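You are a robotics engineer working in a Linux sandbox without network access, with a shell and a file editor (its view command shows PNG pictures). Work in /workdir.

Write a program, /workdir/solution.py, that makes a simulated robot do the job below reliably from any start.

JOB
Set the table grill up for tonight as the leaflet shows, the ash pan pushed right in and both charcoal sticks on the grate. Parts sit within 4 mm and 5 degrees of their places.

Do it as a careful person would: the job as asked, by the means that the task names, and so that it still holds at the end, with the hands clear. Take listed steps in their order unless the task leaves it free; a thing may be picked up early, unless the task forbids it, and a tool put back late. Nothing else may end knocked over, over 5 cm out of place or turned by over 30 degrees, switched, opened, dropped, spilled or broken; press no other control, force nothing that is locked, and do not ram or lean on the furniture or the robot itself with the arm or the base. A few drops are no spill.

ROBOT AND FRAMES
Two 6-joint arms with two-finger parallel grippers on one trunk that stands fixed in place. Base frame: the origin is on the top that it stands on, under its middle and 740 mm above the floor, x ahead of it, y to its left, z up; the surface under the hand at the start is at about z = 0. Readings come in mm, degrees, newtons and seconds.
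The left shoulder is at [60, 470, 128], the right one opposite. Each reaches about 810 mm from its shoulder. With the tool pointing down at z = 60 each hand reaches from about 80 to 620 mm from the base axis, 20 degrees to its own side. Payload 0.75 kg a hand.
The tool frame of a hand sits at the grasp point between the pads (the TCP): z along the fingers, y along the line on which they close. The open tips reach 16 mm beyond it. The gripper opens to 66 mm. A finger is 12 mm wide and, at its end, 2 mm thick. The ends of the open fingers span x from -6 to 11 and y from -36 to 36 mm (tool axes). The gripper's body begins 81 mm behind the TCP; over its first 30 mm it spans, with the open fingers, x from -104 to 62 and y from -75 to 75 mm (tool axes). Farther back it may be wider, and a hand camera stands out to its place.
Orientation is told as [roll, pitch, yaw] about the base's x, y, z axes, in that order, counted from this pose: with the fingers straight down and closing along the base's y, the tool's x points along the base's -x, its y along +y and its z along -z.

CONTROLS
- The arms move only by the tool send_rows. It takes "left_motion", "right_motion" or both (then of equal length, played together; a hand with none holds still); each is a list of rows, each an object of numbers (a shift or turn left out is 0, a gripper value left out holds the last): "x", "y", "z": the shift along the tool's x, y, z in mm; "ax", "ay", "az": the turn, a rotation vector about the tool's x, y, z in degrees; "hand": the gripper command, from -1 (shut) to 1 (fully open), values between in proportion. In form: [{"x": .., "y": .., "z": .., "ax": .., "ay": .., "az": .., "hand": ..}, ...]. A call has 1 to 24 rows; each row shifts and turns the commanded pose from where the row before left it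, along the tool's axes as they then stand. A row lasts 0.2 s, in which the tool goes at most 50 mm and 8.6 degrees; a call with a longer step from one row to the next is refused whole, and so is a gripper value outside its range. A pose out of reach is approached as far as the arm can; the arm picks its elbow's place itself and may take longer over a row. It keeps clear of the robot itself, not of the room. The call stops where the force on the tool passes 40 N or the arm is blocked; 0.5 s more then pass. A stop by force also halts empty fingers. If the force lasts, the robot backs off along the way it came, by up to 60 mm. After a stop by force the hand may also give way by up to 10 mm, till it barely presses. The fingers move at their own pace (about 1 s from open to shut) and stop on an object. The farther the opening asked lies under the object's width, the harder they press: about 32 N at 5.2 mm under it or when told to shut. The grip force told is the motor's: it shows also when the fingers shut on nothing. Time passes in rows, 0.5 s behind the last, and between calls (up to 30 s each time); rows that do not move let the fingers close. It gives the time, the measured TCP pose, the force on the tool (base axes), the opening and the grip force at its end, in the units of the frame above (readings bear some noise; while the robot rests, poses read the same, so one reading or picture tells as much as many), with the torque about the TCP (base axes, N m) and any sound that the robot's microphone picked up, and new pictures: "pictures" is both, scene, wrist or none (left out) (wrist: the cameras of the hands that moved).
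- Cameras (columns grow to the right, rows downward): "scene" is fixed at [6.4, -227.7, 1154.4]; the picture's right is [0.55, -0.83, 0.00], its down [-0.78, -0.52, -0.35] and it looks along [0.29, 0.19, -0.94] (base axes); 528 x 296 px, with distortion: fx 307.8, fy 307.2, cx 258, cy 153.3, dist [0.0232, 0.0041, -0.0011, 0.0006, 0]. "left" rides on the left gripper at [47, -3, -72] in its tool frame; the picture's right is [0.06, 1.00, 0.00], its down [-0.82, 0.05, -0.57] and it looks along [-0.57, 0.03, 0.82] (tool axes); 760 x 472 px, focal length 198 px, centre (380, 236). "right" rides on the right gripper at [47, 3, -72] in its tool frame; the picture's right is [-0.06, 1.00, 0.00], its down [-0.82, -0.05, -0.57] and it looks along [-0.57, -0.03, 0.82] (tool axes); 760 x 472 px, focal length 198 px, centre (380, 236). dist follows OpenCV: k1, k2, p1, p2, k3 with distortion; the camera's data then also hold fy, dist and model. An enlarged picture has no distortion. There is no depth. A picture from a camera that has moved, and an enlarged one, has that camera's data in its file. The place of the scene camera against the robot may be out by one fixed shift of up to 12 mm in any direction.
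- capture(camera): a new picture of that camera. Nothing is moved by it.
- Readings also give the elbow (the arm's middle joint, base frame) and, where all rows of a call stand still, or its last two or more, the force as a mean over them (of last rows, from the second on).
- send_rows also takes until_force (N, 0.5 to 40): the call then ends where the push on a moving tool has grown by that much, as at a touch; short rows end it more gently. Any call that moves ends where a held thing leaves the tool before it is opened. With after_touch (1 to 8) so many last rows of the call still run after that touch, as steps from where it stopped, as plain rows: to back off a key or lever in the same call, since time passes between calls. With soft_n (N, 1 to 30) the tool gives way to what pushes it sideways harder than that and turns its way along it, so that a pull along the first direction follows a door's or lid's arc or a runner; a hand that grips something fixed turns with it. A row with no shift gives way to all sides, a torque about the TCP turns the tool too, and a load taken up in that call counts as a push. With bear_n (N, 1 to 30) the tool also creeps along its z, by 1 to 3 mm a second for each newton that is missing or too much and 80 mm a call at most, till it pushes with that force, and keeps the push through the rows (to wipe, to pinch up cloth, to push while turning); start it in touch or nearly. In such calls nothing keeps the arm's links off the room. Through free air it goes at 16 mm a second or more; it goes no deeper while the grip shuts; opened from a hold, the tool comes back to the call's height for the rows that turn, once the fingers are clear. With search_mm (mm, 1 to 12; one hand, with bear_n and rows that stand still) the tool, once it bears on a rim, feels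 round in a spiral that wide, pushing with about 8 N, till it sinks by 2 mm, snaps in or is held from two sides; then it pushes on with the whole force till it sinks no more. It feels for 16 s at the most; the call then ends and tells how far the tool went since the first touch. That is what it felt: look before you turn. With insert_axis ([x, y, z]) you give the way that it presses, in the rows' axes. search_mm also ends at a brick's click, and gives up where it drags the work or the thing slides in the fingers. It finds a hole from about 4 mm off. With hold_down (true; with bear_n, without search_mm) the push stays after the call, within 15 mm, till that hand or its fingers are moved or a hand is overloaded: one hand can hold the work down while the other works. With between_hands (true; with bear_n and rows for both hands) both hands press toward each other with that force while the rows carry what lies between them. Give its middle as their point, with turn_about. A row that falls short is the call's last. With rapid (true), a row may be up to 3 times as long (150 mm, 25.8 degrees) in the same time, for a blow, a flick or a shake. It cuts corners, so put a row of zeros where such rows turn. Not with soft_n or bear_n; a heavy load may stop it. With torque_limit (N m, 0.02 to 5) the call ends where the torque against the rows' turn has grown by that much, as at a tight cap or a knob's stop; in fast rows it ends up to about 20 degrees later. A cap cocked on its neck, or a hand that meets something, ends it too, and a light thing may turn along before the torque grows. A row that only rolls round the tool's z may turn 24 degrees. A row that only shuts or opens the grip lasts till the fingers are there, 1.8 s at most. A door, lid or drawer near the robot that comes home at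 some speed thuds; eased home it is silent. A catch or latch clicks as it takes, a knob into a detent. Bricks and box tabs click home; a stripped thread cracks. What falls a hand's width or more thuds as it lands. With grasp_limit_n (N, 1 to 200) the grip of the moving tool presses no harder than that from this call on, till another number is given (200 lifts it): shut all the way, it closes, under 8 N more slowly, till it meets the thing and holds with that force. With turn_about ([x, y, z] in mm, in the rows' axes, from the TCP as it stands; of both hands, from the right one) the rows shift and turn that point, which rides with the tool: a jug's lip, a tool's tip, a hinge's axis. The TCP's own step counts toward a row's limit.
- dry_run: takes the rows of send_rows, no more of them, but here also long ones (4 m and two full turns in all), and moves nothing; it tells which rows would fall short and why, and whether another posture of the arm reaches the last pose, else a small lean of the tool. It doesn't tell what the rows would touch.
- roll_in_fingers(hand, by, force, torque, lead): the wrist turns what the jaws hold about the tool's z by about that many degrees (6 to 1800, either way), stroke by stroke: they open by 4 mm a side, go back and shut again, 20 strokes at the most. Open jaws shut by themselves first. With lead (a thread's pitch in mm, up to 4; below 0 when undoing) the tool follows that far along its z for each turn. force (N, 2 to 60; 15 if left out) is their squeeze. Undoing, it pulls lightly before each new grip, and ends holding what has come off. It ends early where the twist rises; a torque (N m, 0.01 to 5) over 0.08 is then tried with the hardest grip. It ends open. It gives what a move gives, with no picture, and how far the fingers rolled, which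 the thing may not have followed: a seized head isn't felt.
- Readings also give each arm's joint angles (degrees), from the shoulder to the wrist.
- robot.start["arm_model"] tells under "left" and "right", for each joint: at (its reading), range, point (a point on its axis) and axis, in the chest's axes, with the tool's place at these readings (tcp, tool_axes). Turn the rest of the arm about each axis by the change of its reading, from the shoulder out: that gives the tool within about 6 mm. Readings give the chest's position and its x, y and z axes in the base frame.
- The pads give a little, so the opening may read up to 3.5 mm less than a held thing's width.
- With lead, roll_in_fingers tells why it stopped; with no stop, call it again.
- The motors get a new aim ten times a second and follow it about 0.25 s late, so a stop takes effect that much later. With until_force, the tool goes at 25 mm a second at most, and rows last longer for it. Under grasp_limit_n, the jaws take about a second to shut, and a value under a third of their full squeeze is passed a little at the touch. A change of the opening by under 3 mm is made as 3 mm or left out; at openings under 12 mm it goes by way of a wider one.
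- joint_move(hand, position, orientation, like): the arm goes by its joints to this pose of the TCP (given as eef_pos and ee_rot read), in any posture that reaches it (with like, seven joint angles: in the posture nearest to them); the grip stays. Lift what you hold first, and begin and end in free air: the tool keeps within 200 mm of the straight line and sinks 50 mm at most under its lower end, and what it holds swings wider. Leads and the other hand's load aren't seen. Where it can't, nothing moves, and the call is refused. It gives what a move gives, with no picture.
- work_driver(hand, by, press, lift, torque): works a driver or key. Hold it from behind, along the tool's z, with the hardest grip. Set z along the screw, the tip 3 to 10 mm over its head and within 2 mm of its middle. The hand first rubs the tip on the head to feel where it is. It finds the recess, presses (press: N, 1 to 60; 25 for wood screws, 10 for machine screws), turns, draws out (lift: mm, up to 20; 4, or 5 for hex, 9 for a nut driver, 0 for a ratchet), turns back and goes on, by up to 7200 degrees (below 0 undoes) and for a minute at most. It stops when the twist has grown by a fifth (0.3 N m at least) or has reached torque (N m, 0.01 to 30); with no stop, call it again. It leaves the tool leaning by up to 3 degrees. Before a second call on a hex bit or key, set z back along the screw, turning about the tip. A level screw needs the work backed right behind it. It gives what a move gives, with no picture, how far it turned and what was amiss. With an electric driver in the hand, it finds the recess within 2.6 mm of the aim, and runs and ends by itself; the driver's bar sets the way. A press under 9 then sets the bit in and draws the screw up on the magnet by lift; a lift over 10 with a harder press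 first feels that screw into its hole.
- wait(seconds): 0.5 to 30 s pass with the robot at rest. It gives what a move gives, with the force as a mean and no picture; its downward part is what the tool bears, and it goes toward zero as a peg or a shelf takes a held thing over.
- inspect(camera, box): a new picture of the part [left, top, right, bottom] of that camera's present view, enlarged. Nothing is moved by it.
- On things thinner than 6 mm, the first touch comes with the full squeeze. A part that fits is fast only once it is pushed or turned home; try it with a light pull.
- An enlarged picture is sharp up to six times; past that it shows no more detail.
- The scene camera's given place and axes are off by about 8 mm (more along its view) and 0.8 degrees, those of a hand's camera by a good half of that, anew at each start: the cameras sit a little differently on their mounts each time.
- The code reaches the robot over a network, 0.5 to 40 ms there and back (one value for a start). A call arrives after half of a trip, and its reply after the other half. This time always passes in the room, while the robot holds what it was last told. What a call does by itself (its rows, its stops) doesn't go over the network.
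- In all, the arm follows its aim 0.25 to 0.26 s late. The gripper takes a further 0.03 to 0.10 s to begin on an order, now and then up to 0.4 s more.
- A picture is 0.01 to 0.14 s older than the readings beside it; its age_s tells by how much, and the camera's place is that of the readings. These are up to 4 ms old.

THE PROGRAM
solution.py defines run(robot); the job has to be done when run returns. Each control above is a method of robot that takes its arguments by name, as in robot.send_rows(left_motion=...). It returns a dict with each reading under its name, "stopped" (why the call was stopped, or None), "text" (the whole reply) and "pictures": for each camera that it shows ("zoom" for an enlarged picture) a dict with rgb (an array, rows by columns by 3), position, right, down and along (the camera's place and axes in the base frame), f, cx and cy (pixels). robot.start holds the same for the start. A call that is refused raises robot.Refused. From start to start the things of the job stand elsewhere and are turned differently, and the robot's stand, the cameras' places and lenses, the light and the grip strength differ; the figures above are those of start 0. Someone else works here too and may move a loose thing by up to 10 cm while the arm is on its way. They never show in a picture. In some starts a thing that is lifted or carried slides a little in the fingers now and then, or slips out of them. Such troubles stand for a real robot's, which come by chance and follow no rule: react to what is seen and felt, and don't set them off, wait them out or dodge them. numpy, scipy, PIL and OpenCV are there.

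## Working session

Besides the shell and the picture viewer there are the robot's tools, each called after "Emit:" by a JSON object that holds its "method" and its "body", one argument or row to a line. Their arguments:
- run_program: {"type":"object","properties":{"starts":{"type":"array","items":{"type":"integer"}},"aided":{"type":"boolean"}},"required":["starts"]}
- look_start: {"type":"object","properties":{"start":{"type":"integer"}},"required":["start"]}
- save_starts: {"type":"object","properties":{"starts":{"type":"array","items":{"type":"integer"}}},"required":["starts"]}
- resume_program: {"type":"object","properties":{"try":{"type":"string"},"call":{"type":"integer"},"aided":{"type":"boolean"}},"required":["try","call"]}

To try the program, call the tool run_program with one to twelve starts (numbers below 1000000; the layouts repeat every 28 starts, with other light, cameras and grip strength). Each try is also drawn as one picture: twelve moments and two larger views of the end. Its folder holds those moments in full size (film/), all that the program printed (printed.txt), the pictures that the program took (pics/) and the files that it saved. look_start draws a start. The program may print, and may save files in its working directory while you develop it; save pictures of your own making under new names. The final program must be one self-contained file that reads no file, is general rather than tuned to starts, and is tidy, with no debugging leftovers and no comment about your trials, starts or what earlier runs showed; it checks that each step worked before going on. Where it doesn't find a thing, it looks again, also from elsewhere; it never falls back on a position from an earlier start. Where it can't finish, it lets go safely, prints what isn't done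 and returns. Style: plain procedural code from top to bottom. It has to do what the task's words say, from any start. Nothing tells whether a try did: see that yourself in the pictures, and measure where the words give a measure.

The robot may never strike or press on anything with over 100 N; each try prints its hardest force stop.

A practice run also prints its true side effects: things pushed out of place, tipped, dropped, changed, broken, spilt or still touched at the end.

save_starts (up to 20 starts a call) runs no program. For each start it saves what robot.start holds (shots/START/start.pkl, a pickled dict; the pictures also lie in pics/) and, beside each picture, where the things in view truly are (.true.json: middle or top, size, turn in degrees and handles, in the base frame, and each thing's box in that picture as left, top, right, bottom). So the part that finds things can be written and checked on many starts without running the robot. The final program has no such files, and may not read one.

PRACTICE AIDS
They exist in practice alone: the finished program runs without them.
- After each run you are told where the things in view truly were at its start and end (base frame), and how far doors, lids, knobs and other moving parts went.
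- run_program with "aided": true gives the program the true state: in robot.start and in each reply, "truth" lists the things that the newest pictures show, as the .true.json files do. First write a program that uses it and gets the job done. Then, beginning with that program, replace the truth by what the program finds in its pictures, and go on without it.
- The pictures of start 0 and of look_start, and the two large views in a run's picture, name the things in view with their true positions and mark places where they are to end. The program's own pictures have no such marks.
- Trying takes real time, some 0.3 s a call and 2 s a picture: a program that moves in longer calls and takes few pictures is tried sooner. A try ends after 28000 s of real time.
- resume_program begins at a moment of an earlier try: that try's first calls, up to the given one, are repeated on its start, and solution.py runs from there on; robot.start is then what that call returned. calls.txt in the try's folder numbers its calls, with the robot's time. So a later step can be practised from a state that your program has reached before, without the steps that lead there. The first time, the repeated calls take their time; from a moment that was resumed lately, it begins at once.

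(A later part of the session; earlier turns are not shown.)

```bash
cd /workdir; cat src/60_look.py src/78_observe.py
```

```text
# ---------------------------------------------------------------- looking

def aim_view(view):
    """Sets a view's camera pose and screens from the readings at which it was taken."""
    hand = view["hand"]
    q = {h: view["read"][h] + ARMS[h]["offsets"] for h in HANDS}
    tool, other = tool_at(hand, q[hand]), OTHER[hand]
    shells = fixtures() + link_shells(hand, q[hand])[:1] + link_shells(other, q[other]) + hand_shells(tool_at(other, q[other]), view["widths"][other])
    view["camera"] = tool @ ARMS[hand]["mount"]
    view["screens"] = hand_screens(tool, view["widths"][hand]) + [(s["planes"], T) for s, T in shells]
    return view


def framing(view, places):
    """The part [left, top, right, bottom] of a view that shows some things at their places."""
    pixels = project(view, np.vstack([apply(inv(view["camera"]) @ T, model_of(name)["points"]) for name, T in places.items()]))
    size = np.array(view["image"].shape[1::-1])
    part = size * np.clip(1.15 * (np.ptp(pixels, axis=0) / size).max(), 0.2, 1)
    corner = np.clip((pixels.min(0) + pixels.max(0) - part) / 2, 0, size - part)
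    return np.r_[corner, corner + part].round().astype(int)


def look(hand, names=()):
    """A picture from a hand's camera; with the names of things, enlarged to the part that shows them."""
    if names:
        send(hand, [ARMS[hand]["command"]])
        part = framing(dict(ARMS[hand]["lens"], camera=camera_of(hand)), {name: WHERE[name] for name in names})
        picture = ROBOT["link"].inspect(camera=hand, box=part.tolist())["pictures"]["zoom"]
    else:
        picture = send(hand, [ARMS[hand]["command"]], pictures="wrist")["pictures"][hand]
    return aim_view(dict(new_view(picture, None), hand=hand, read={h: ARMS[h]["read"] for h in HANDS}, widths={h: ARMS[h]["width"] for h in HANDS}))


def screened(views, name):
    """The views, knowing which other things may hide the named one. From near by, a camera sees through the rack."""
    return [dict(view, screens=view["screens"] + [(model_of(other)["planes"], T) for other, T in WHERE.items()
                                                  if other != name and (other != "rack" or apart(view["camera"], T)[0] > 200)]) for view in views]


def viewpoints(hand, target, distance, lowest):
    """Random postures from which the camera looks down at a point, each with its slant and its extra distance."""
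    for way, slant, roll, farther in RNG.uniform((-180, 0, -180, 0), (180, 65, 180, 1), (1200, 4)):
        sight = ARMS[hand]["mount"][:3, 3] + distance * (1 + 1.2 * farther ** 3) * unit(np.array([-0.22, 0, 1]))
        T = pose(target) @ turn(2, way) @ turn(1, slant) @ turn(2, roll) @ DOWN @ pose(-sight)
        q = posture(hand, T)
        if q is not None and T[2, 3] > lowest and 25 < q[2] < 160 and q[4] < 118:
            yield q, slant, farther ** 3


def viewpoint(hand, target, distance, lowest, unlike=()):
    """A free posture from which the camera looks steeply down at a point; with `unlike`, one far from those postures."""
    def cost(option):
        q, slant, farther = option
        novelty = min([np.linalg.norm((q - other) * (1, 1, 1, 1.5, 1, 0.4)) for other in unlike], default=0)
        return slant + 150 * farther + 0.06 * np.abs(q - ARMS[hand]["q"]).sum() - novelty

    for q, _, _ in sorted(viewpoints(hand, target, distance, lowest), key=cost):
        if room_for(hand, q, 66, around(hand), None, 30) > 28:
            return q
    raise Unreachable(f"no place for the {hand} camera to look from")


def insight(view, name, T):
    """How much a view tells of how a part at T stands to the body, as the inverse of a covariance."""
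    def doubt(name, T):
        slope = edge_lines(view, T, visible_edges(screened([view], name)[0], model_of(name), T))[2]
        return np.linalg.inv(0.05 * slope.T @ slope + 0.001 * np.eye(6))

    J = lever(WHERE["body"], T)
    return np.linalg.inv(doubt(name, T) + J @ doubt("body", WHERE["body"]) @ J.T + blind_spot(view, T))


def vantage(hand, scenes, known):
    """A free posture from which an enlarged picture adds most to what is `known` of how some parts stand to the body.
    Each scene has the other arm's posture and the parts' poses at a moment that is to be watched."""
    other, B = OTHER[hand], WHERE["body"]
    busy = [shell for q, _ in scenes for shell in link_shells(other, q) + hand_shells(tool_at(other, q), 66)]
    target = np.mean([apply(B, (0, 0, 90))] + [T[:3, 3] for T in scenes[0][1].values()], 0)
    free = (q for q, _, _ in viewpoints(hand, target, 320, 170) if room_for(hand, q, 66, around(hand) + busy, None, 50) > 48)

    def cost(q):
        total = 0.0005 * np.abs(q - ARMS[hand]["q"]).sum()
        for working, parts in scenes:
            view = aim_view(dict(ARMS[hand]["lens"], hand=hand, widths={hand: 66, other: ARMS[other]["width"]},
                                 read={hand: q - ARMS[hand]["offsets"], other: working - ARMS[other]["offsets"]}))
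            left, top, right, _ = framing(view, dict(parts, body=B))
            gain = view["image"].shape[1] / (right - left)
            view.update(f=view["f"] * gain, centre=(view["centre"] - (left, top)) * gain)
            total += sum(np.sqrt(np.diag(np.linalg.inv(known[name] + insight(view, name, T))) @ (1, 1, 0.5, 1, 1, 4)) for name, T in parts.items())
        return total

    best = min(itertools.islice(free, 60), key=cost, default=None)
    if best is None:
        raise Unreachable(f"no place for the {hand} camera to watch from")
    log("vantage", hand, best, round(cost(best), 2), apply(inv(B) @ tool_at(hand, best), ARMS[hand]["mount"][:3, 3]).round())  #dev
    return best


def parking(hand):
    return posture(hand, shift(250, 500 * SIDE[hand], 330) @ DOWN)


def park(hand):
    if np.abs(ARMS[hand]["q"] - parking(hand)).max() > 8:
        travel(hand, parking(hand))


def calibrate(sightings):
    """Finds each joint's fixed error, and each camera's small one, from (view, name, fit) of things on the table."""
    names = sorted({name for _, name, _ in sightings})
    mounts = {hand: ARMS[hand]["fitted mount"] for hand in HANDS}
    expected = np.array([1.5, 0.8, 0.8, 3, 2, 3, 0.8, 0.8, 1.5, 0.3, 0.3, 0.3])
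    floor = np.diag([0.6, 0.6, 0.6, 0.15, 0.15, 0.15]) ** 2
    seen = [(view, names.index(name), inv(view["camera"]) @ fit["pose"], np.linalg.inv(np.linalg.cholesky(4 * fit["covariance"] + floor)))
            for view, name, fit in sightings]

    def unpack(x):
        errors = dict(zip(HANDS, x[:24].reshape(2, 12) * expected))
        return ({hand: (errors[hand][:6], mounts[hand] @ nudge(np.eye(4), errors[hand][6:])) for hand in HANDS},
                [flat(nudge(WHERE[name], (dx, dy, 0, 0, 0, dyaw))) for name, (dx, dy, dyaw) in zip(names, x[24:].reshape(-1, 3))])

    def misses(x, scale):
        arms, places = unpack(x)
        cameras = {id(view): tool_at(hand, view["read"][hand] + arms[hand][0]) @ arms[hand][1]
                   for view in {id(s[0]): s[0] for s in seen}.values() for hand in [view["hand"]]}
        found = np.array([weight @ step_between(cameras[id(view)] @ relative, places[k]) for view, k, relative, weight in seen])
        size = (found ** 2).sum(1, keepdims=True) / scale ** 2 + 1e-9
        return np.r_[(found * np.sqrt(np.log1p(size) / size)).ravel(), x[:24]]

    x = np.zeros(24 + 3 * len(names))
    for scale in (15, 3):
        x = least_squares(misses, x, args=(scale,), max_nfev=12, ftol=1e-3).x
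    arms, places = unpack(x)
    for hand in HANDS:
        ARMS[hand]["offsets"], ARMS[hand]["mount"] = arms[hand]
        ARMS[hand]["q"] = ARMS[hand]["read"] + ARMS[hand]["offsets"]
    WHERE.update(zip(names, places))




# ---------------------------------------------------------------- following the things with the cameras

def set_place(name, T):
    """Notes where a thing is; what is mounted goes with the body."""
    if name == "body":
        for other in MOUNTED:
            WHERE[other] = T @ inv(WHERE["body"]) @ WHERE[other]
    WHERE[name] = T


def forget(name):
    """Gives up what was known of a part's place, so that it is searched for."""
    MISSED.append((name, WHERE.pop(name)))


def lose(name):
    if name in PARTS:
        forget(name)
    raise Trouble(f"the {name} is not where it should be")


def fit_near(views, name, T, doubt, tilt=0.6):
    """Fits a resting thing that should lie within about `doubt` of T."""
    thing = model_of(name)
    fit = locate(thing, screened(views, name), T, spread(T, (doubt, doubt, 1 + 1.7 * tilt), (tilt, tilt, doubt * 50 / thing["radius"])))
    log("observe", name, fit, T, views[0])  #dev
    return fit


def convincing(fit):
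    return fit["match"] > 0.5 and fit["worst"] > 0.2 and fit["count"] >= 15


def observe(view, name, doubt):
    """Corrects a resting thing's pose from a view."""
    fit = fit_near([view], name, WHERE[name], doubt)
    if not convincing(fit) and (name != "body" or fit["match"] < 0.6):
        lose(name)
    set_place(name, fit["pose"])


def observe_body(view, doubt):
    """Corrects the body's pose from a view, unless that shows too little of it to tell; gives the pose's covariance."""
    doubt = doubt if len(visible_edges(screened([view], "body")[0], MODELS["body"], WHERE["body"])) > 120 else min(doubt, 1.2)
    fit = fit_near([view], "body", WHERE["body"], doubt)
    if fit["match"] > 0.55:
        set_place("body", fit["pose"])
        return 4 * fit["covariance"] + spread(WHERE["body"], 0.25, 0.1)
    if fit["count"] > (40 if fit["match"] < 0.35 else 150):
        lose("body")
    return spread(WHERE["body"], 2, 0.5)


def anchored(view):
    """A view with its camera's pose corrected so that the body appears where it is known to stand."""
    B = WHERE["body"]
    fit = locate(MODELS["body"], screened([view], "body"), B, spread(B, 2.5, 0.5, view["camera"]) + spread(B, (3, 3, 1.5), (0.6, 0.6, 1.5)))
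    log("anchor", "body", fit, B, view)  #dev
    if fit["match"] < 0.5:
        lose("body")
    change = B @ inv(fit["pose"])
    return dict(view, camera=change @ view["camera"], screens=[(planes, change @ T) for planes, T in view["screens"]])


def in_good_view(view, name, T):
    """Whether a view shows enough of a thing at T to tell if it is there."""
    thing = model_of(name)
    shown = len(visible_edges(screened([view], name)[0], thing, T))
    return shown > max(20, 0.15 * len(thing["edges"])) and apart(view["camera"], T)[0] < 450


def watch(view, shells, but):
    """Makes sure that none of the loose parts near some shells has been moved. One that was missed before
    and then found in the same place is just hard to see."""
    for name, T in list(WHERE.items()):
        if name in loose_parts() and name != but and clearance([(model_of(name), T)], shells, 100) < 100 and in_good_view(view, name, T) \
                and all(other != name or apart(T, place)[0] > 10 for other, place in MISSED) and fit_near([view], name, T, 4)["match"] < 0.45:
            lose(name)


def set_load(hand, T):
    ARMS[hand]["grasp"], WHERE[ARMS[hand]["holds"]] = inv(T) @ tool_of(hand), T


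def in_fingers(hand, T, shifts=(2.5, 0.25, 2.5), turns=(0.5, 1.5, 0.2)):
    """Covariance of a load at T that may have slid and swung between the pads, which close along y; a rail cannot roll there.
    By default, it is what the hand's own camera leaves in doubt."""
    pad = T @ ARMS[hand]["grasp"] @ PAD
    along, rolls = unit(np.cross(pad[:3, 1], T[:3, 2])), kind_of(ARMS[hand]["holds"]) != "rail"
    return spread(T, shifts, (turns[0] if rolls else 0.05, *turns[1:]), pose(pad[:3, 3], np.c_[along, pad[:3, 1], np.cross(along, pad[:3, 1])]))


def observe_load(hand, view):
    """Corrects how a hand's load sits in the fingers, from its own view. The larger a slip, the more clearly it has to fit better."""
    def merit(fit):
        return fit["match"] + 0.4 * fit["worst"]

    name = ARMS[hand]["holds"]
    T, thing, views = WHERE[name], model_of(name), screened([view], name)
    fit = refine(thing, views, T, T, in_fingers(hand, T, (0.8, 0.4, 0.8), (0.5, 0.7, 0.5)))
    for shifts, turns in (((1.5, 0.7, 1.5), (2, 3, 1.5)), ((7, 1, 7), (6, 12, 3)), ((10, 1, 10), (8, 30, 4))):
        if fit["match"] < 0.55 or turns[1] < 30:
            wider = locate(thing, views, T, in_fingers(hand, T, shifts, turns))
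            fit = wider if merit(wider) > merit(fit) + 0.09 else fit
    log("load", name, fit, T, view)  #dev
    if fit["match"] < 0.42:
        raise Trouble(f"the {name} is not in the {hand} hand as it should be")
    set_load(hand, fit["pose"])


def cross_check(hand, body_doubt):
    """Corrects how a hand's load stands to the body, from the other hand's view. Each gives way by as much as it is in doubt."""
    name = ARMS[hand]["holds"]
    T, B, view = WHERE[name], WHERE["body"], anchored(look(OTHER[hand], ["body", name]))
    J, doubt = lever(B, T), in_fingers(hand, T)
    whole = doubt + J @ body_doubt @ J.T + blind_spot(view, T)
    fit = locate(model_of(name), screened([view], name), T, whole)
    log("cross", name, fit, T, view)  #dev
    if convincing(fit):
        pull = np.linalg.solve(whole, step_between(T, fit["pose"]))
        set_place("body", nudge(B, -body_doubt @ J.T @ pull))
        set_load(hand, nudge(T, doubt @ pull))
        log("merged", name, dict(fit, pose=WHERE[name]), T, view)  #dev


def examine(names, views=()):
    """An enlarged view of some parts at the body, from the place where it adds most to the given views."""
    places = {name: WHERE[name] for name in names}
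    known = {name: np.linalg.inv(spread(T, 2.5, 1.3)) + sum(insight(view, name, T) for view in views) for name, T in places.items()}
    for hand in sorted(HANDS, key=lambda hand: np.linalg.norm(shoulder(hand) - WHERE["body"][:3, 3])):
        park(OTHER[hand])
        with contextlib.suppress(Unreachable):
            travel(hand, vantage(hand, [(ARMS[OTHER[hand]]["q"], places)], known), 66)
            return anchored(look(hand, ["body"] + names))
    raise Unreachable("no hand gets to a place to look from")


def sits(name, seat, views, limit=3.3):
    """Whether a part is within a limit of a seat of the body. Unless the views show it there, more are taken.
    A part that is not there has its place noted, or is forgotten if it does not show at all."""
    for more in (2, 1, 0):
        fit = fit_near(views, name, WHERE["body"] @ seat, 2.5, 1.3)
        place = inv(WHERE["body"]) @ fit["pose"]
        log("sits", name, step_between(place, seat), misfit(model_of(name), place, seat))  #dev
        if convincing(fit) and max(apart(place, seat)) < limit and misfit(model_of(name), place, seat)[1] < limit + 0.5:
            return True
        if more:
            views = views + [examine([name], views)]
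    if convincing(fit):
        WHERE[name] = fit["pose"]
    elif fit["match"] < 0.35 and fit["count"] > 40:
        forget(name)
    else:
        return True
    return False
```

```bash
cd /workdir; cat src/80_handle.py src/85_recover.py
```

```text
# ---------------------------------------------------------------- handling the parts

WATCHED = ("rail", "guard", "rack")   # what the holding hand's own camera sees too little of, so that the other one watches
PLAY = {"pan": 2.4, "grate": 2.4, "stick": 2.4, "rail": 1.1, "guard": 1.3, "rack": 1.8}   # how far off a part may be and still go in
PUSH_HOME = {"pan": (0, 4, -1.5)}   # how far beyond its seat a part is commanded, if not just downward
SIDESTEPS = ((0, 0), (0, 0), (0, 0.8), (0, -0.8), (0.8, 0), (-0.8, 0), (0.5, 1.5), (-0.5, -1.5))   # in parts of the play


def go_to(hand, T, width=None):
    """Takes the tool to T by a free way, with the other arm out of it."""
    q = posture(hand, T)
    if q is None:
        raise Trouble(f"out of the {hand} arm's reach")
    park(OTHER[hand])
    travel(hand, q, width)


def take_hold(name, plan):
    """Shuts the fingers on a resting thing; gives the tool's pose in the thing's frame."""
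    hand, taking = plan["hand"], plan["taking"]
    arm, hover, closing = ARMS[hand], way_to_grasp(WHERE[name] @ taking)[0], plan["held"][:3, 1]
    go_to(hand, hover, 66 if hand_clear([hover], 66, obstacles(WHERE), 10, 0) else plan["open"])
    arm["plan"], arm["exit"] = plan, hover
    view = look(hand)
    observe(view, name, 6)
    watch(view, hand_shells(WHERE[name] @ taking, plan["open"]), name)
    glide(hand, way_to_grasp(WHERE[name] @ taking)[1], 8, plan["open"])
    observe(look(hand), name, 2)
    settle(hand, way_to_grasp(WHERE[name] @ taking)[1], 1.5)
    FAILED.append((hand, WHERE[name] @ taking))
    if not ease(hand, WHERE[name] @ taking, 16):
        raise Trouble(f"the {hand} hand did not get to the {name}")
    observe(look(hand), name, 1.5)
    settle(hand, WHERE[name] @ taking, 1.8, 1.5)
    miss = step_between(taking, inv(WHERE[name]) @ tool_of(hand))[:3]
    set_jaws(hand, 0)
    log("shut", name, miss, arm["width"])  #dev
    if abs(arm["width"] - plan["shut"]) > 2.5:
        raise Trouble(f"the {name} was not gripped")
    FAILED.pop()
    return pose(miss - closing * (closing @ miss)) @ plan["held"]


def pick(name, plan):
    """Takes a part up, or the pan out of its slot."""
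    hand = plan["hand"]
    arm = ARMS[hand]
    arm["grasp"] = take_hold(name, plan)
    place = inv(WHERE["body"]) @ WHERE[name]
    out = WHERE["body"][:3, :3] @ (0, -172 - place[1, 3], 3) if name == "pan" and place[2, 3] > 15 else np.array([0, 0, 55])
    arm["holds"], arm["exit"] = name, shift(*out) @ tool_of(hand)
    glide(hand, shift(*(10 * unit(out))) @ tool_of(hand), 4, free=False)
    back_out(hand)
    observe_load(hand, look(hand))


def back_out(hand):
    """Takes the hand from where it works back into free air."""
    goal, ARMS[hand]["exit"] = ARMS[hand]["exit"], None
    if goal is not None:
        glide(hand, goal, 8)


def let_go(hand):
    """Takes the strain off the arm, opens the fingers, a little higher up if they are hemmed in, and draws them back."""
    arm = ARMS[hand]
    arm["holds"] = None
    glide(hand, tool_of(hand), free=False)
    for _ in range(3):
        set_jaws(hand, arm["plan"]["free"])
        if arm["width"] > arm["plan"]["free"] - 3.5:
            break
        log("hemmed", arm["width"])  #dev
        set_jaws(hand, 0)
        glide(hand, shift(z=2.5) @ tool_of(hand), free=False)
    arm["exit"], nearer, _ = way_to_grasp(tool_of(hand), 45)
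    glide(hand, nearer, 5)
    back_out(hand)


def put_down(name, plan):
    """Sets the held part on the table, where the plan's way ends."""
    hand, way = plan["hand"], plan["way"]
    arm = ARMS[hand]

    def grasp():
        return arm["grasp"] if apart(arm["grasp"], plan["held"])[1] < 8 else plan["held"]

    go_to(hand, shift(z=max(0, -height_of([(model_of(name), way[-1] @ grasp() @ inv(arm["grasp"]))]))) @ way[0] @ grasp())
    view = look(hand)
    with contextlib.suppress(Trouble):
        observe_load(hand, view)
    watch(view, [(model_of(name), way[-1])], name)
    arm["exit"] = tool_of(hand)
    glide(hand, way[1] @ grasp(), 6)
    ease(hand, shift(z=-2) @ way[2] @ grasp(), free=False)
    let_go(hand)
    WHERE[name] = way[2]
    observe(look(hand), name, 4)


def aim_load(hand, place):
    """The tool's pose that has its load at a place in the body's frame."""
    return WHERE["body"] @ place @ ARMS[hand]["grasp"]


def measure(hand, doubt):
    """Finds out how a hand's load stands to the body. A stick is too dark to be made out inside it."""
    kind, view = kind_of(ARMS[hand]["holds"]), look(hand)
    body_doubt = observe_body(view, doubt)
    if kind != "stick":
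        observe_load(hand, view)
    if kind in WATCHED:
        cross_check(hand, body_doubt)


def advance(hand, before, place, last):
    """Takes a load from one place of its way in to the next; where it catches, it is tried again a little to the side."""
    name = ARMS[hand]["holds"]
    points, play = model_of(name)["points"], PLAY[kind_of(name)]
    push = np.array(PUSH_HOME.get(kind_of(name), (0, 0, -2))) * last
    along, offset = unit(place[:3, 3] - before[:3, 3]), np.zeros(3)
    sides = np.array([(1, 0, 0), np.cross((1, 0, 0), along)])
    for attempt, sidestep in enumerate(SIDESTEPS):
        aside = offset + play * (sidestep @ sides)
        if attempt:
            glide(hand, aim_load(hand, shift(*aside) @ before), 5)
            measure(hand, 1.5)
        settle(hand, aim_load(hand, shift(*aside) @ before), 0.5 * play, 1.8)
        log("settled", name, step_between(tool_of(hand), aim_load(hand, shift(*aside) @ before)))  #dev
        ease(hand, aim_load(hand, shift(*(aside + push)) @ place), 30 if last else 22, not last)
        measure(hand, 1.5)
        reached = inv(WHERE["body"]) @ WHERE[name]
        behind, miss = ((apply(place, points) - apply(reached, points)) @ along).max(), place[:3, 3] - reached[:3, 3]
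        log("down" if last else "at", name, attempt, step_between(reached, place), round(behind, 1))  #dev
        if behind < (3.5 if last else 4.5) and (not last or np.linalg.norm(miss[:2]) < 1.6 + 0.2 * attempt):
            return
        offset = np.clip(0.5 * offset + 0.6 * (sides @ miss) @ sides, -play, play)
    raise Trouble(f"the {name} did not go in")


def put_in(name, plan):
    """Takes the held part along the plan's way to its seat, guided by pictures of both it and the body; gives that seat."""
    hand, way = plan["hand"], inv(WHERE["body"]) @ plan["way"]
    go_to(hand, aim_load(hand, way[0]))
    view = look(hand)
    observe_load(hand, view)
    watch(view, [(model_of(name), WHERE[name])], name)
    tools = np.array([aim_load(hand, place) for place in way])
    qs, reached = postures(hand, tools)
    if not reached.all() or not hand_clear(tools, plan["shut"], obstacles(WHERE, [name]), finger_room(name) - 2.5, 2):
        raise Trouble(f"the {name} sits badly in the fingers")
    body_doubt = observe_body(view, 5)
    if kind_of(name) in WATCHED:
        J = lever(WHERE["body"], plan["way"][-1])
        known = {name: np.linalg.inv(in_fingers(hand, plan["way"][-1]) + J @ body_doubt @ J.T)}
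        travel(OTHER[hand], vantage(OTHER[hand], [(qs[k], {name: plan["way"][k]}) for k in (1, -1)], known), 66)
        cross_check(hand, body_doubt)
    ARMS[hand]["exit"] = tools[0]
    for k in range(1, len(way)):
        advance(hand, way[k - 1], way[k], k == len(way) - 1)
    let_go(hand)
    return way[-1]


def draw_body(stroke):
    """Slides the body along a stroke by one of its walls. The arm is soft, so the command leads by what the tool lags."""
    hand, moves = stroke["hand"], inv(stroke["path"][0]) @ stroke["path"]
    grasp = take_hold("body", stroke)
    path, lag, last = WHERE["body"] @ moves, np.zeros(6), tool_of(hand)
    for B in list(path[1:]) + [path[-1]] * 2:
        aim = nudge(B @ grasp, lag)
        postures_on = line_path(hand, last, aim, 6)
        if postures_on is None:
            break
        try:
            drive(hand, postures_on, free=False)
        except Trouble:
            break
        behind = step_between(tool_of(hand), B @ grasp)
        log("tow", behind, ARMS[hand]["force"])  #dev
        set_place("body", flat(tool_of(hand) @ inv(grasp)))
        last, lag = aim, np.clip(lag + 0.6 * behind, -35, 35) * (1, 1, 0, 0, 0, 0)
    glide(hand, tool_of(hand), free=False)
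    set_place("body", flat(tool_of(hand) @ inv(grasp)))
    let_go(hand)
    B, view = WHERE["body"], look(hand)
    set_place("body", flat(locate(MODELS["body"], screened([view], "body"), B, spread(B, (4, 4, 2), (0.5, 0.5, 8), B @ pose(grasp[:3, 3])))["pose"]))
    observe(view, "body", 3)
    set_place("body", flat(WHERE["body"]))
    log("towed", step_between(path[-1], WHERE["body"]), step_between(B, WHERE["body"]))  #dev


# ---------------------------------------------------------------- when something has gone wrong

def close_look(target, distance, lowest):
    """A picture of a point from above, by whichever hand gets there."""
    for hand in sorted(HANDS, key=lambda hand: np.linalg.norm(shoulder(hand) - target)):
        with contextlib.suppress(Trouble):
            go_to(hand, tool_at(hand, viewpoint(hand, target, distance, lowest)), 66)
            return look(hand)
    raise Trouble("no hand gets to a place to look from")


def back_off(hand):
    """Backs a hand out of what it was doing."""
    arm = ARMS[hand]
    if arm["holds"] and arm["width"] < 0.5 * arm["plan"]["shut"]:
        forget(arm["holds"])
        arm["holds"] = None
    if arm["exit"] is not None and not arm["holds"]:
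        set_jaws(hand, max(arm["width"], arm["plan"]["free"]))
    back_out(hand)


def empty_hand(hand):
    """Sets what a hand still holds down on a free spot."""
    name = ARMS[hand]["holds"]
    if name:
        with contextlib.suppress(Trouble):
            confirm_body([scan(OTHER[hand], WHERE["body"][:3, 3], 420, 300)])
        plan = move_aside(name, [ARMS[hand]["plan"]], WHERE["body"], [] if name == "pan" else pan_lane(WHERE["body"]))
        if plan is None:
            raise Trouble(f"there is no room to set the {name} down")
        put_down(name, plan)


def stand_clear():
    """Leaves both hands empty and out of the way."""
    for hand in HANDS:
        back_off(hand)
    for hand in HANDS:
        empty_hand(hand)
    with contextlib.suppress(Trouble):
        park("left")
    park("right")
    park("left")


def confirm_body(views):
    """Fits the body anew, and searches for it if it is no longer in its place."""
    B = WHERE["body"]
    fits = [fit_near([view], "body", B, 5) for view in clearest(screened(views, "body"), MODELS["body"], B, 3)]
    steps = [step_between(B, flat(fit["pose"])) for fit in fits if fit["match"] > 0.62]
    found = flat(nudge(B, np.mean(steps, 0))) if steps else find_body(views)
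    set_place("body", min((found, found @ turn(2, 180)), key=lambda T: apart(T, B)[1]))


def search(name, views):
    """Finds a lost part: each likely place is looked at closely."""
    thing, B = model_of(name), WHERE["body"]
    found = candidates(name, views, TABLE) + (candidates(name, views, TABLE, ON_ITS_BACK) if name == "guard" else [])
    places = [T for _, T in sorted(found, key=lambda pair: -pair[0])[:3]]
    for T in list(B @ ways_in(kind_of(name), free_seats(kind_of(name)))[:, -1]) + [T for other, T in MISSED if other == name][-1:]:
        fit = locate(thing, clearest(screened(views, name), thing, T, 3), T, spread(T, 6, 4))
        if fit["match"] > 0.5:
            places.insert(1, fit["pose"])
    for T in places:
        fit = fit_near([close_look(T[:3, 3], 230, T[2, 3] + 140)], name, T, 4)
        if convincing(fit) and fit["match"] > 0.6:
            WHERE[name] = fit["pose"]
            return
    raise Trouble(f"the {name} was not found")


def look_over(scatter):
    """Looks at everything anew, and searches for what is no longer in its place."""
    views = [view for hand in HANDS for view in sweep(hand, scatter)]
    confirm_body(views)
    for name in [name for name in loose_parts() if name in WHERE]:
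        T = WHERE[name]
        if not any(convincing(fit_near([view], name, T, 4)) for view in clearest(screened(views, name), model_of(name), T, 3)):
            forget(name)
    for name in loose_parts():
        if name not in WHERE:
            search(name, views)
```

```bash
cd /workdir; cat src/90_run.py src/77_tow.py src/30_vision.py
```

```text
# ---------------------------------------------------------------- the job

MOST_TROUBLES = 14
OVER = {"grate": ("stick", "rail", "rack"), "stick": ("rail", "rack"), "rail": ("rack",)}   # what lies over a part once it is in


def set_aside(name, body, keep_out):
    """Moves a part to a free spot from which it can later be mounted; False if no hand can take it there."""
    plan = move_aside(name, ways_to_pick(name, WHERE), body, keep_out + ([] if name == "pan" else pan_lane(body)))
    log("aside", name, plan and (plan["hand"], plan["at"], plan["taking"][:3, 2], plan["way"][-1][:2, 3]))  #dev
    if plan:
        pick(name, plan)
        put_down(name, plan)
    return plan is not None


def bring_body_in_reach():
    """Slides the body to where the hands can put the remaining parts in, clearing its path first."""
    goal = None
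    for _ in range(10):
        if workable(WHERE["body"]) and (goal is None or remoteness(WHERE["body"], goal) < 30):
            return
        path = None if goal is None else tow_path(goal)
        path = plan_tow() if path is None or len(path) == 1 else path + [goal]
        goal = path[-1]
        log("tow plan", len(path), WHERE["body"][:2, 3], round(yaw_of(WHERE["body"])), goal[:2, 3], round(yaw_of(goal)))  #dev
        for name in in_the_way(path):
            if not set_aside(name, goal, [(MODELS["body"], B) for B in path]):
                raise Trouble(f"the {name} cannot be moved out of the body's way")
        draw_body(next_stroke(WHERE["body"], goal))
    raise Trouble("the grill's body did not get within reach")


def make_way(name):
    """Does one thing toward mounting a part that cannot go to its seat directly."""
    B = WHERE["body"]
    lane_blocked = name == "pan" and not way_open(name, B, WHERE)
    if not lane_blocked and set_aside(name, B, []):
        return
    crowded = pan_lane(B) if lane_blocked else [(model_of(name), WHERE[name])]
    gaps = sorted((clearance([(model_of(other), WHERE[other])], crowded, 300), other) for other in loose_parts() if other != name)
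    if not any(set_aside(other, B, crowded) for room, other in gaps[:3] if room < 110):
        raise Trouble(f"no hand can take the {name}")


def lies_in_seat(name):
    """The free seat in which a part already lies, or None."""
    for seat in ways_in(kind_of(name), free_seats(kind_of(name)))[:, -1]:
        if max(apart(WHERE["body"] @ seat, WHERE[name])) < 8:
            if sits(name, seat, [examine([name])]):
                return seat
            if name not in WHERE:
                raise Trouble(f"the {name} is not where it should be")
    return None


def bring_to_seat(name):
    """Takes a part to a free seat, makes sure that it sits there, and gives that seat."""
    for _ in range(6):
        plan = direct_move(name)
        if plan:
            break
        make_way(name)
    else:
        raise Trouble(f"no way was found to bring the {name} to its seat")
    log("plan", name, plan["hand"], plan["taking"][:3, 2])  #dev
    hand, B = plan["hand"], WHERE["body"]
    pick(name, plan)
    seat = put_in(name, plan)
    WHERE[name] = WHERE["body"] @ seat
    if hand_clear([tool_of(hand)], 66, obstacles(WHERE), 4, 0):
        set_jaws(hand, 66)
    views = [look(hand)]
    observe_body(views[0], 3)
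    if kind_of(name) in WATCHED:
        views.append(anchored(look(OTHER[hand], ["body", name])))
    if not sits(name, seat, views):
        raise Trouble(f"the {name} does not sit as it should")
    if apart(B, WHERE["body"])[0] < 8 and apart(B, WHERE["body"])[1] < 2.5:
        set_place("body", B)
    return seat


def mount(name):
    seat = lies_in_seat(name)
    if seat is None:
        bring_body_in_reach()
        seat = bring_to_seat(name)
    MOUNTED.append(name)
    WHERE[name] = WHERE["body"] @ seat


def check_grill():
    """Looks the mounted parts over, but for what the rack covers. One that is out of its seat counts as loose again,
    and so does what lies over it."""
    names = [name for name in MOUNTED if "rack" not in MOUNTED or kind_of(name) not in ("grate", "stick")]
    views = [examine(names)] if names else []
    for name in names:
        if not sits(name, inv(WHERE["body"]) @ WHERE[name], views, 4.2):
            MOUNTED[:] = [other for other in MOUNTED if other != name and kind_of(other) not in OVER.get(kind_of(name), ())]
            raise Trouble(f"the {name} is out of its seat")


def run(robot):
    wake(robot)
    for troubles in range(MOST_TROUBLES):
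        try:
            stand_clear()
            if "leaflet" not in WHERE:
                survey(20 * troubles)
            if troubles or any(name not in WHERE for name in PARTS):
                look_over(60)
                check_grill()
            while loose_parts():
                mount(loose_parts()[0])
            check_grill()
            break
        except Trouble as trouble:
            log("TROUBLE", trouble)  #dev
            print(f"Trying again: {trouble}.")
    for _ in range(3):
        with contextlib.suppress(Trouble):
            stand_clear()
    print("Not done: " + ", ".join(loose_parts()) + "." if loose_parts() else "The grill is set up.")
# ---------------------------------------------------------------- planning how to slide the body

GYRATION = 115.0   # how far from its middle the body's feet rub, on the whole
WALL_GRIPS = [new_grip(at, RIM - 26, closing, (0, -20, 20, -40, 40), 0, (50, 22, 50))
              for at, closing in [((x, 0), 90) for x in (-114, 114)] + [((x, y), 0) for x in (-70, 0, 70) for y in (-64, 64)]]


def drift(at, heading, length):
    """How the body moves, in its own frame, when a point of it is drawn by `length` with a pull toward `heading`."""
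    pull = np.array([np.cos(np.radians(heading)), np.sin(np.radians(heading))])
    spin = (at[0] * pull[1] - at[1] * pull[0]) / GYRATION ** 2 + 1e-9
    time = length / np.linalg.norm(pull + spin * np.array([-at[1], at[0]]))
    pivot = shift(-pull[1] / spin, pull[0] / spin)
    return pivot @ turn(2, np.degrees(spin * time)) @ inv(pivot)


def wall_grasps(grip):
    """The tool's poses for a grip on the body's wall at which the fingers clear the other walls."""
    return np.array([T for tilt in grip["tilts"] for flip in (0, 180) for T in [grasp_pose(grip, tilt, flip)]
                     if hand_clear(way_to_grasp(T), grip["open"], [(MODELS["body"], np.eye(4))], 6, 10)])


STROKES = [{"path": np.array([drift(grip["at"], heading, part * length) for part in np.linspace(0, 1, 6)]),
            "grasps": grasps, "pull": on_table(*grip["at"], heading)}
           for grip in WALL_GRIPS for grasps in [wall_grasps(grip)] for heading in range(0, 360, 20) for length in (30, 60, 100, 140)]
STROKE_ENDS = np.array([stroke["path"][-1] for stroke in STROKES])


def remoteness(A, B):
    """How far the body has to slide between two poses, on the whole; A may be an array."""
    angle = np.arctan2(A[..., 1, 0] * B[0, 0] - A[..., 0, 0] * B[1, 0], A[..., 0, 0] * B[0, 0] + A[..., 1, 0] * B[1, 0])
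    return np.hypot(np.linalg.norm(A[..., :2, 3] - B[:2, 3], axis=-1), GYRATION * angle)


def next_stroke(B, goal):
    """The pull that takes the body from B nearest to the goal: hand, grasp and the body's poses.
    An arm's first joint is weak, so the line of the pull should pass near its axis."""
    fixed = obstacles({"leaflet": WHERE["leaflet"]})
    inside = [(model_of(name), inv(WHERE["body"]) @ WHERE[name]) for name in MOUNTED]
    left = remoteness(B @ STROKE_ENDS, goal)
    for most_lever, k in itertools.product((360, np.inf), np.argsort(left)[:(left < remoteness(B, goal) - 8).sum()]):
        path, grasps = B @ STROKES[k]["path"], STROKES[k]["grasps"]
        hands = [hand for hand in HANDS if all(abs(apply(inv(T @ STROKES[k]["pull"]), shoulder(hand))[1]) < most_lever for T in path[::5])]
        ways = np.concatenate([way_to_grasp(path[0] @ grasps), path[1:] @ grasps[:, None], way_to_grasp(path[-1] @ grasps, 40)[:, :1]], 1)
        options = sorted((cost + tilt_of(grasps[n] @ DOWN) / 100, hand, n) for hand in hands for n, cost in enumerate(strain(hand, ways)) if cost < 2)
        bodies = [(MODELS["body"], T) for T in path[1:]]
        if options and clearance(bodies, fixed, 25) >= 25 and wall_gap(bodies) > 25:
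            for _, hand, n in options:
                if hand_clear(ways[n], 50, fixed, 15, 15) and arm_clear(hand, ways[n], fixed) and hand_clear(grasps[n:n + 1], 50, inside, 2, 6):
                    return dict(WALL_GRIPS[0], hand=hand, taking=grasps[n], held=grasps[n], path=path)
    return None


@functools.cache
def seatings(name):
    """The grasps, with ways in the body's frame, by which a part gets to its seat past the parts before it."""
    kind, others = kind_of(name), [(model_of(other), T) for other, T in built_up_to(name, np.eye(4)).items()]
    return [dict(grasp, way=way) for grasp in grasps_of(kind, 0) for way in ways_in(kind, [usual_seat(name)])
            if hand_clear(way @ grasp["held"], grasp["free"], others, finger_room(name), 9)]


def effort(bodies):
    """For each of the body's poses, what it would cost to put the remaining parts in."""
    total = np.zeros(len(bodies))
    for name in loose_parts():
        open_ones = np.isfinite(total)
        total[open_ones] += np.min([plan["cost"] + min(strain(plan["hand"], way_to_grasp(WHERE[name] @ plan["held"]), name), HAND_OVER)
                                    + strain(plan["hand"], bodies[open_ones, None] @ (plan["way"] @ plan["held"])[[0, -1]], name)
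                                    for plan in seatings(name)], 0)
    return total


def way_open(name, B, layout):
    """Whether a part can be brought to its seat with the body at B, past the other things of a layout."""
    grill = built_up_to(name, B)
    return any(np.isfinite(strain(plan["hand"], way @ plan["held"], name)) and can_put(name, plan, way, {**layout, **grill}, list(grill))
               for plan in seatings(name) for way in [B @ plan["way"]])


def workable(B):
    """Whether the remaining parts can be put in with the body at B, once loose things are out of the way."""
    return all(way_open(name, B, {"leaflet": WHERE["leaflet"]}) for name in loose_parts())


def pan_lane(B):
    """The room before the slot that must stay free till the pan is in."""
    return [(MODELS["pan"], B @ shift(0, y, 3.5) @ usual_seat("pan")) for y in (-165, -80) if "pan" not in MOUNTED]


def in_the_way(path):
    """The loose parts that the body would brush on a path, or hem in at its end."""
    bodies, later = [(MODELS["body"], B) for B in path], dict(WHERE, body=path[-1])
    return [name for name in loose_parts() for part in [[(model_of(name), WHERE[name])]]
            if clearance(part, bodies, 16) < 16 or clearance(part, bodies[-1:], 70) < 70
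            and not any(can_pick(name, grasp, WHERE[name], later) for grasp in pick_options(name, WHERE[name], 10))]


def tow_path(goal):
    """The body's poses on its way to a goal, or None if it cannot be drawn there."""
    path = [WHERE["body"]]
    while remoteness(path[-1], goal) > 15:
        stroke = next_stroke(path[-1], goal)
        if stroke is None or len(path) > 40:
            return None
        path += list(stroke["path"][1:])
    return path


def plan_tow():
    """A path for the body to a pose near by, at and around which the remaining parts can be put in."""
    goals = np.array([on_table(x, y, yaw) for x in range(180, 500, 30) for y in range(-200, 221, 30) for yaw in range(0, 360, 15)])
    nearby = np.array([on_table(x, y, yaw) for x, y, yaw in itertools.product((-10, 10), (-10, 10), (-4, 4))])
    costs, plans = effort(goals) + remoteness(goals, WHERE["body"]) / 25, []
    for k in np.argsort(costs)[:np.isfinite(costs).sum()]:
        if len(plans) < 5 and all(remoteness(goals[k], plan[1][-1]) > 45 for plan in plans) \
                and clearance([(MODELS["body"], goals[k])], obstacles({"leaflet": WHERE["leaflet"]}), 30) >= 30 \
                and np.isfinite(effort(goals[k] @ nearby)).all() and all(workable(B) for B in goals[k] @ nearby):
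            path = tow_path(goals[k])
            if path is not None and len(path) > 1:
                plans.append((costs[k] + HAND_OVER * len(in_the_way(path)), path + [goals[k]]))
    if not plans:
        raise Trouble("there is no place to slide the body to")
    return min(plans, key=lambda plan: plan[0])[1]


# ---------------------------------------------------------------- fitting models to pictures

def new_view(picture, camera, screens=()):
    """A picture with its camera's pose and the (planes, pose) pairs that hide things from it."""
    return {"image": cv2.GaussianBlur(picture["rgb"].astype(np.float32), (0, 0), 0.8), "f": picture["f"],
            "centre": np.array([picture["cx"], picture["cy"]]) - 0.5, "camera": camera, "screens": list(screens), "kept": {}}


def project(view, points):
    """Pixels of points that are given in the camera's frame."""
    return points[..., :2] / np.maximum(points[..., 2:], 1.0) * view["f"] + view["centre"]


def sample(image, pixels):
    pixels = pixels.astype(np.float32)
    return cv2.remap(image, pixels[..., 0], pixels[..., 1], cv2.INTER_LINEAR, borderMode=cv2.BORDER_REPLICATE)


def in_frame(view, points, border=3):
    size = np.array(view["image"].shape[1::-1])
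    pixels = project(view, points)
    return (points[..., 2] > 10) & (pixels > border).all(-1) & (pixels < size - 1 - border).all(-1)


def in_sight(view, thing, T, points, candidates):
    """Which of the candidate points of a thing at T are in the picture, with nothing before them."""
    seen = candidates & in_frame(view, apply(inv(view["camera"]) @ T, points))
    for planes, place in [(thing["sight"], T)] + view["screens"]:
        if seen.any():
            seen[seen] = ~hidden(planes, apply(inv(place) @ T, points[seen]), apply(inv(place), view["camera"][:3, 3]))
    return seen


def facing_edges(view, thing, T):
    edges = thing["edges"]
    to_eye = apply(inv(T), view["camera"][:3, 3]) - edges[:, :3]
    first, second = (to_eye * edges[:, 6:9]).sum(1) > 0, (to_eye * edges[:, 9:12]).sum(1) > 0
    return np.where(edges[:, 12] > 0, first != second, first | second)


def visible_edges(view, thing, T):
    return thing["edges"][in_sight(view, thing, T, thing["edges"][:, :3], facing_edges(view, thing, T))]


def edge_lines(view, T, edges):
    """Pixel and normal of each edge sample, and how a step of T moves it along that normal."""
    camera = view["camera"]
    points = apply(inv(camera) @ T, edges[:, :3])
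    pixels = project(view, points)
    tangent = unit(project(view, apply(inv(camera) @ T, edges[:, :3] + 0.1 * edges[:, 3:6])) - pixels)
    normal = np.c_[-tangent[:, 1], tangent[:, 0]]
    slope = np.c_[normal, -(normal * points[:, :2]).sum(1) / points[:, 2]] * view["f"] / points[:, 2:] @ camera[:3, :3].T
    return pixels, normal, np.c_[slope, np.radians(np.cross(edges[:, :3] @ T[:3, :3].T, slope))]


def nearest_edges(view, pixels, normal, reach):
    """Offset along each normal to the likeliest line in the picture, and that line's weight."""
    steps = np.arange(-np.ceil(reach) - 1, np.ceil(reach) + 1.1, 0.5)
    across = pixels[:, None] + steps[:, None] * normal[:, None]
    along = np.c_[-normal[:, 1], normal[:, 0]][:, None]
    profile = sum(sample(view["image"], across + k * along) for k in (-1.5, 0, 1.5)) / 3
    change = np.linalg.norm(profile[:, 2:] - profile[:, :-2], axis=2)
    before, here, after, steps = change[:, :-2], change[:, 1:-1], change[:, 2:], steps[2:-2]
    merit = ((here >= before) & (here > after) & (here > 3.5)) * np.sqrt(np.minimum(here, 40)) * np.exp(-0.5 * (steps / (0.6 * reach)) ** 2)
    best = np.arange(len(pixels)), merit.argmax(1)
    a, b, c = before[best], here[best], after[best]
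    offset = steps[best[1]] + 0.5 * np.clip(0.5 * (a - c) / np.minimum(a - 2 * b + c, -1e-6), -0.5, 0.5)
    return offset, np.where(merit[best] > 0, np.minimum(b / 14, 1), 0)


def refine(thing, views, T, prior, covariance, reaches=(5, 4, 3, 2, 2)):
    """Pulls the model's edges onto the pictures' lines. Gives the pose, its covariance, the number of visible
    edge samples, the share of them that found a line ("match"), and that share at the thing's worst end."""
    stiffness = np.linalg.inv(covariance)
    for n, reach in enumerate(reaches):
        if n % 2 == 0:
            shown = [(view, edges) for view in views for edges in [visible_edges(view, thing, T)] if len(edges)]
        if not shown:
            return {"pose": T, "covariance": covariance, "match": 0.0, "worst": 0.0, "count": 0}
        found = []
        for view, edges in shown:
            pixels, normal, slope = edge_lines(view, T, edges)
            found.append(np.c_[slope, np.transpose(nearest_edges(view, pixels, normal, reach))])
        found = np.vstack(found)
        slope, offset, weight = found[:, :6], found[:, 6], found[:, 7]
        step = np.zeros(6)
        for k in range(6):
            robust = 0.5 * weight / (1 + ((offset - slope @ step) / max(0.7, 0.6 * reach * 0.7 ** k)) ** 2) ** 2
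            information = slope.T @ (slope * robust[:, None]) + stiffness
            step = np.linalg.solve(information, slope.T @ (robust * offset) + stiffness @ step_between(T, prior))
        T = nudge(T, step)
    hits = np.minimum(2 * weight, 1) * np.exp(-0.5 * (offset - slope @ step) ** 2)
    low, high = thing["edges"][:, :2].min(0), thing["edges"][:, :2].max(0)
    where = (np.vstack([edges[:, :2] for _, edges in shown]) - low) / (high - low)
    worst = min([hits[end].mean() for end in np.hstack([where < 0.15, where > 0.85]).T if end.sum() >= 12], default=hits.mean())
    return {"pose": T, "covariance": np.linalg.inv(information), "match": hits.mean(), "worst": worst, "count": len(hits)}


def line_distances(view):
    """For eight directions, each pixel's distance from the nearest line that runs that way, in sixths of a pixel."""
    if "distances" not in view["kept"]:
        dx, dy = cv2.Sobel(view["image"], -1, 1, 0) / 8, cv2.Sobel(view["image"], -1, 0, 1) / 8
        xx, xy, yy = (cv2.GaussianBlur((a * b).sum(2), (0, 0), 0.7) for a, b in ((dx, dx), (dx, dy), (dy, dy)))
        angle, strength = 0.5 * np.arctan2(2 * xy, xx - yy), np.sqrt(np.hypot(2 * xy, xx - yy))
        lines = cv2.Canny((40 * strength * np.cos(angle)).astype(np.int16), (40 * strength * np.sin(angle)).astype(np.int16),
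                          40 * 4, 40 * 7, L2gradient=True) > 0
        view["kept"]["distances"] = np.array([cv2.convertScaleAbs(cv2.distanceTransform(
            (~(lines & (np.cos(2 * angle - k * np.pi / 4) > 0.75))).astype(np.uint8), cv2.DIST_L2, 3).clip(0, 40), alpha=6) for k in range(8)])
    return view["kept"]["distances"]


def overlap(view, rotations, positions, edges, blur):
    """For many poses at once, how well each edge sample lies on a line of its own direction."""
    to_camera = inv(view["camera"])
    rotations = (to_camera[:3, :3] @ rotations).transpose(0, 2, 1).astype(np.float32)
    points = edges[:, :3].astype(np.float32) @ rotations + apply(to_camera, positions)[:, None].astype(np.float32)
    ways = edges[:, 3:6].astype(np.float32) @ rotations
    tangent = ways[..., :2] * points[..., 2:] - points[..., :2] * ways[..., 2:]
    way = np.round(np.arctan2(tangent[..., 0], -tangent[..., 1]) * 8 / np.pi).astype(int) % 8
    inside = in_frame(view, points)
    pixels = np.round(project(view, points) * inside[..., None]).astype(int)
    return np.where(inside, np.exp(-0.5 * (line_distances(view)[way, pixels[..., 1], pixels[..., 0]] / (6 * blur)) ** 2), 0.3)


def locate(thing, views, prior, covariance):
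    """Finds a thing whose pose is only roughly known: tries many poses, then refines the best ones."""
    fits = [refine(thing, views, prior, prior, covariance)]
    shown = [(view, edges[RNG.permutation(len(edges))[:160 // len(views)]])
             for view in views for edges in [visible_edges(view, thing, prior)] if len(edges) > 5]
    if not shown:
        return fits[0]
    root = np.linalg.cholesky(covariance)
    draws, scatter = RNG.normal(size=(1500, 6)) * 1.3, 0.4
    for blur in (7, 5, 3.5, 2.5):
        steps = draws @ root.T
        rotations = Rotation.from_rotvec(steps[:, 3:], degrees=True).as_matrix() @ prior[:3, :3]
        merit = np.hstack([overlap(view, rotations, prior[:3, 3] + steps[:, :3], edges, blur) for view, edges in shown]).mean(1)
        best = draws[np.argsort(0.002 * (draws ** 2).sum(1) - merit)[:50]]
        draws = np.vstack([best, np.repeat(best, 16, 0) + scatter * RNG.normal(size=(800, 6))])
        scatter *= 0.6
    tried = []
    for draw in best:
        if len(tried) < 3 and all(np.linalg.norm(draw - other) > 0.8 for other in tried):
            tried.append(draw)
            fits.append(refine(thing, views, nudge(prior, root @ draw), prior, covariance))
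    return max(fits, key=lambda fit: fit["match"] * min(1, fit["count"] / 30)
               - 0.002 * np.sum(np.linalg.solve(root, step_between(prior, fit["pose"])) ** 2))


def fingertip_model(width):
    """The outlines of the open fingers' ends, as their own camera sees them."""
    lines = (((8.13, 2.41, 15.43), (17.43, 22.89, -31.23), 0.04, 0.7, 24), ((6.76, -0.13, 16.08), (-2.95, -0.24, 15.64), 0.2, 0.8, 10),
             ((-1.93, -0.1, 14.93), (-25.69, 6.58, -49.48), 0.04, 0.9, 28))
    rows = []
    for side in (-1, 1):
        for a, b, first, last, count in lines:
            a, b = ((np.array(p) + (0, width / 2, 0)) * (1, side, 1) for p in (a, b))
            rows += [np.r_[a + t * (b - a), unit(b - a), 0, 0, -1, 0, 0, -1, 0, DARK] for t in np.linspace(first, last, count)]
    return {"edges": np.array(rows), "sight": stack([box((0, 1), (0, 1), (900, 901))])}


def fit_mount(hand, views):
    """Where a hand's camera truly sits in the tool frame, from where its pictures show the open fingers' tips."""
    nominal = camera_mount(hand)
    fit = locate(fingertip_model(views[0]["widths"][hand]), [dict(view, camera=nominal, screens=[]) for view in views],
                 np.eye(4), spread(np.eye(4), 4.5, 0.3, nominal))
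    return inv(fit["pose"]) @ nominal


def blind_spot(view, T):
    """What even a good fit in a view leaves in doubt of a thing at T: most of all, its distance."""
    ray = np.r_[unit(T[:3, 3] - view["camera"][:3, 3]), 0, 0, 0]
    return 16 * np.outer(ray, ray) + spread(T, 0.2, 0.1)


def hand_screens(tool, width):
    """What a hand hides from its own camera."""
    return [(PALM_SIGHT, tool)] + [(FINGERS[side]["sight"], tool @ shift(y=side * width / 2)) for side in (-1, 1)]
```

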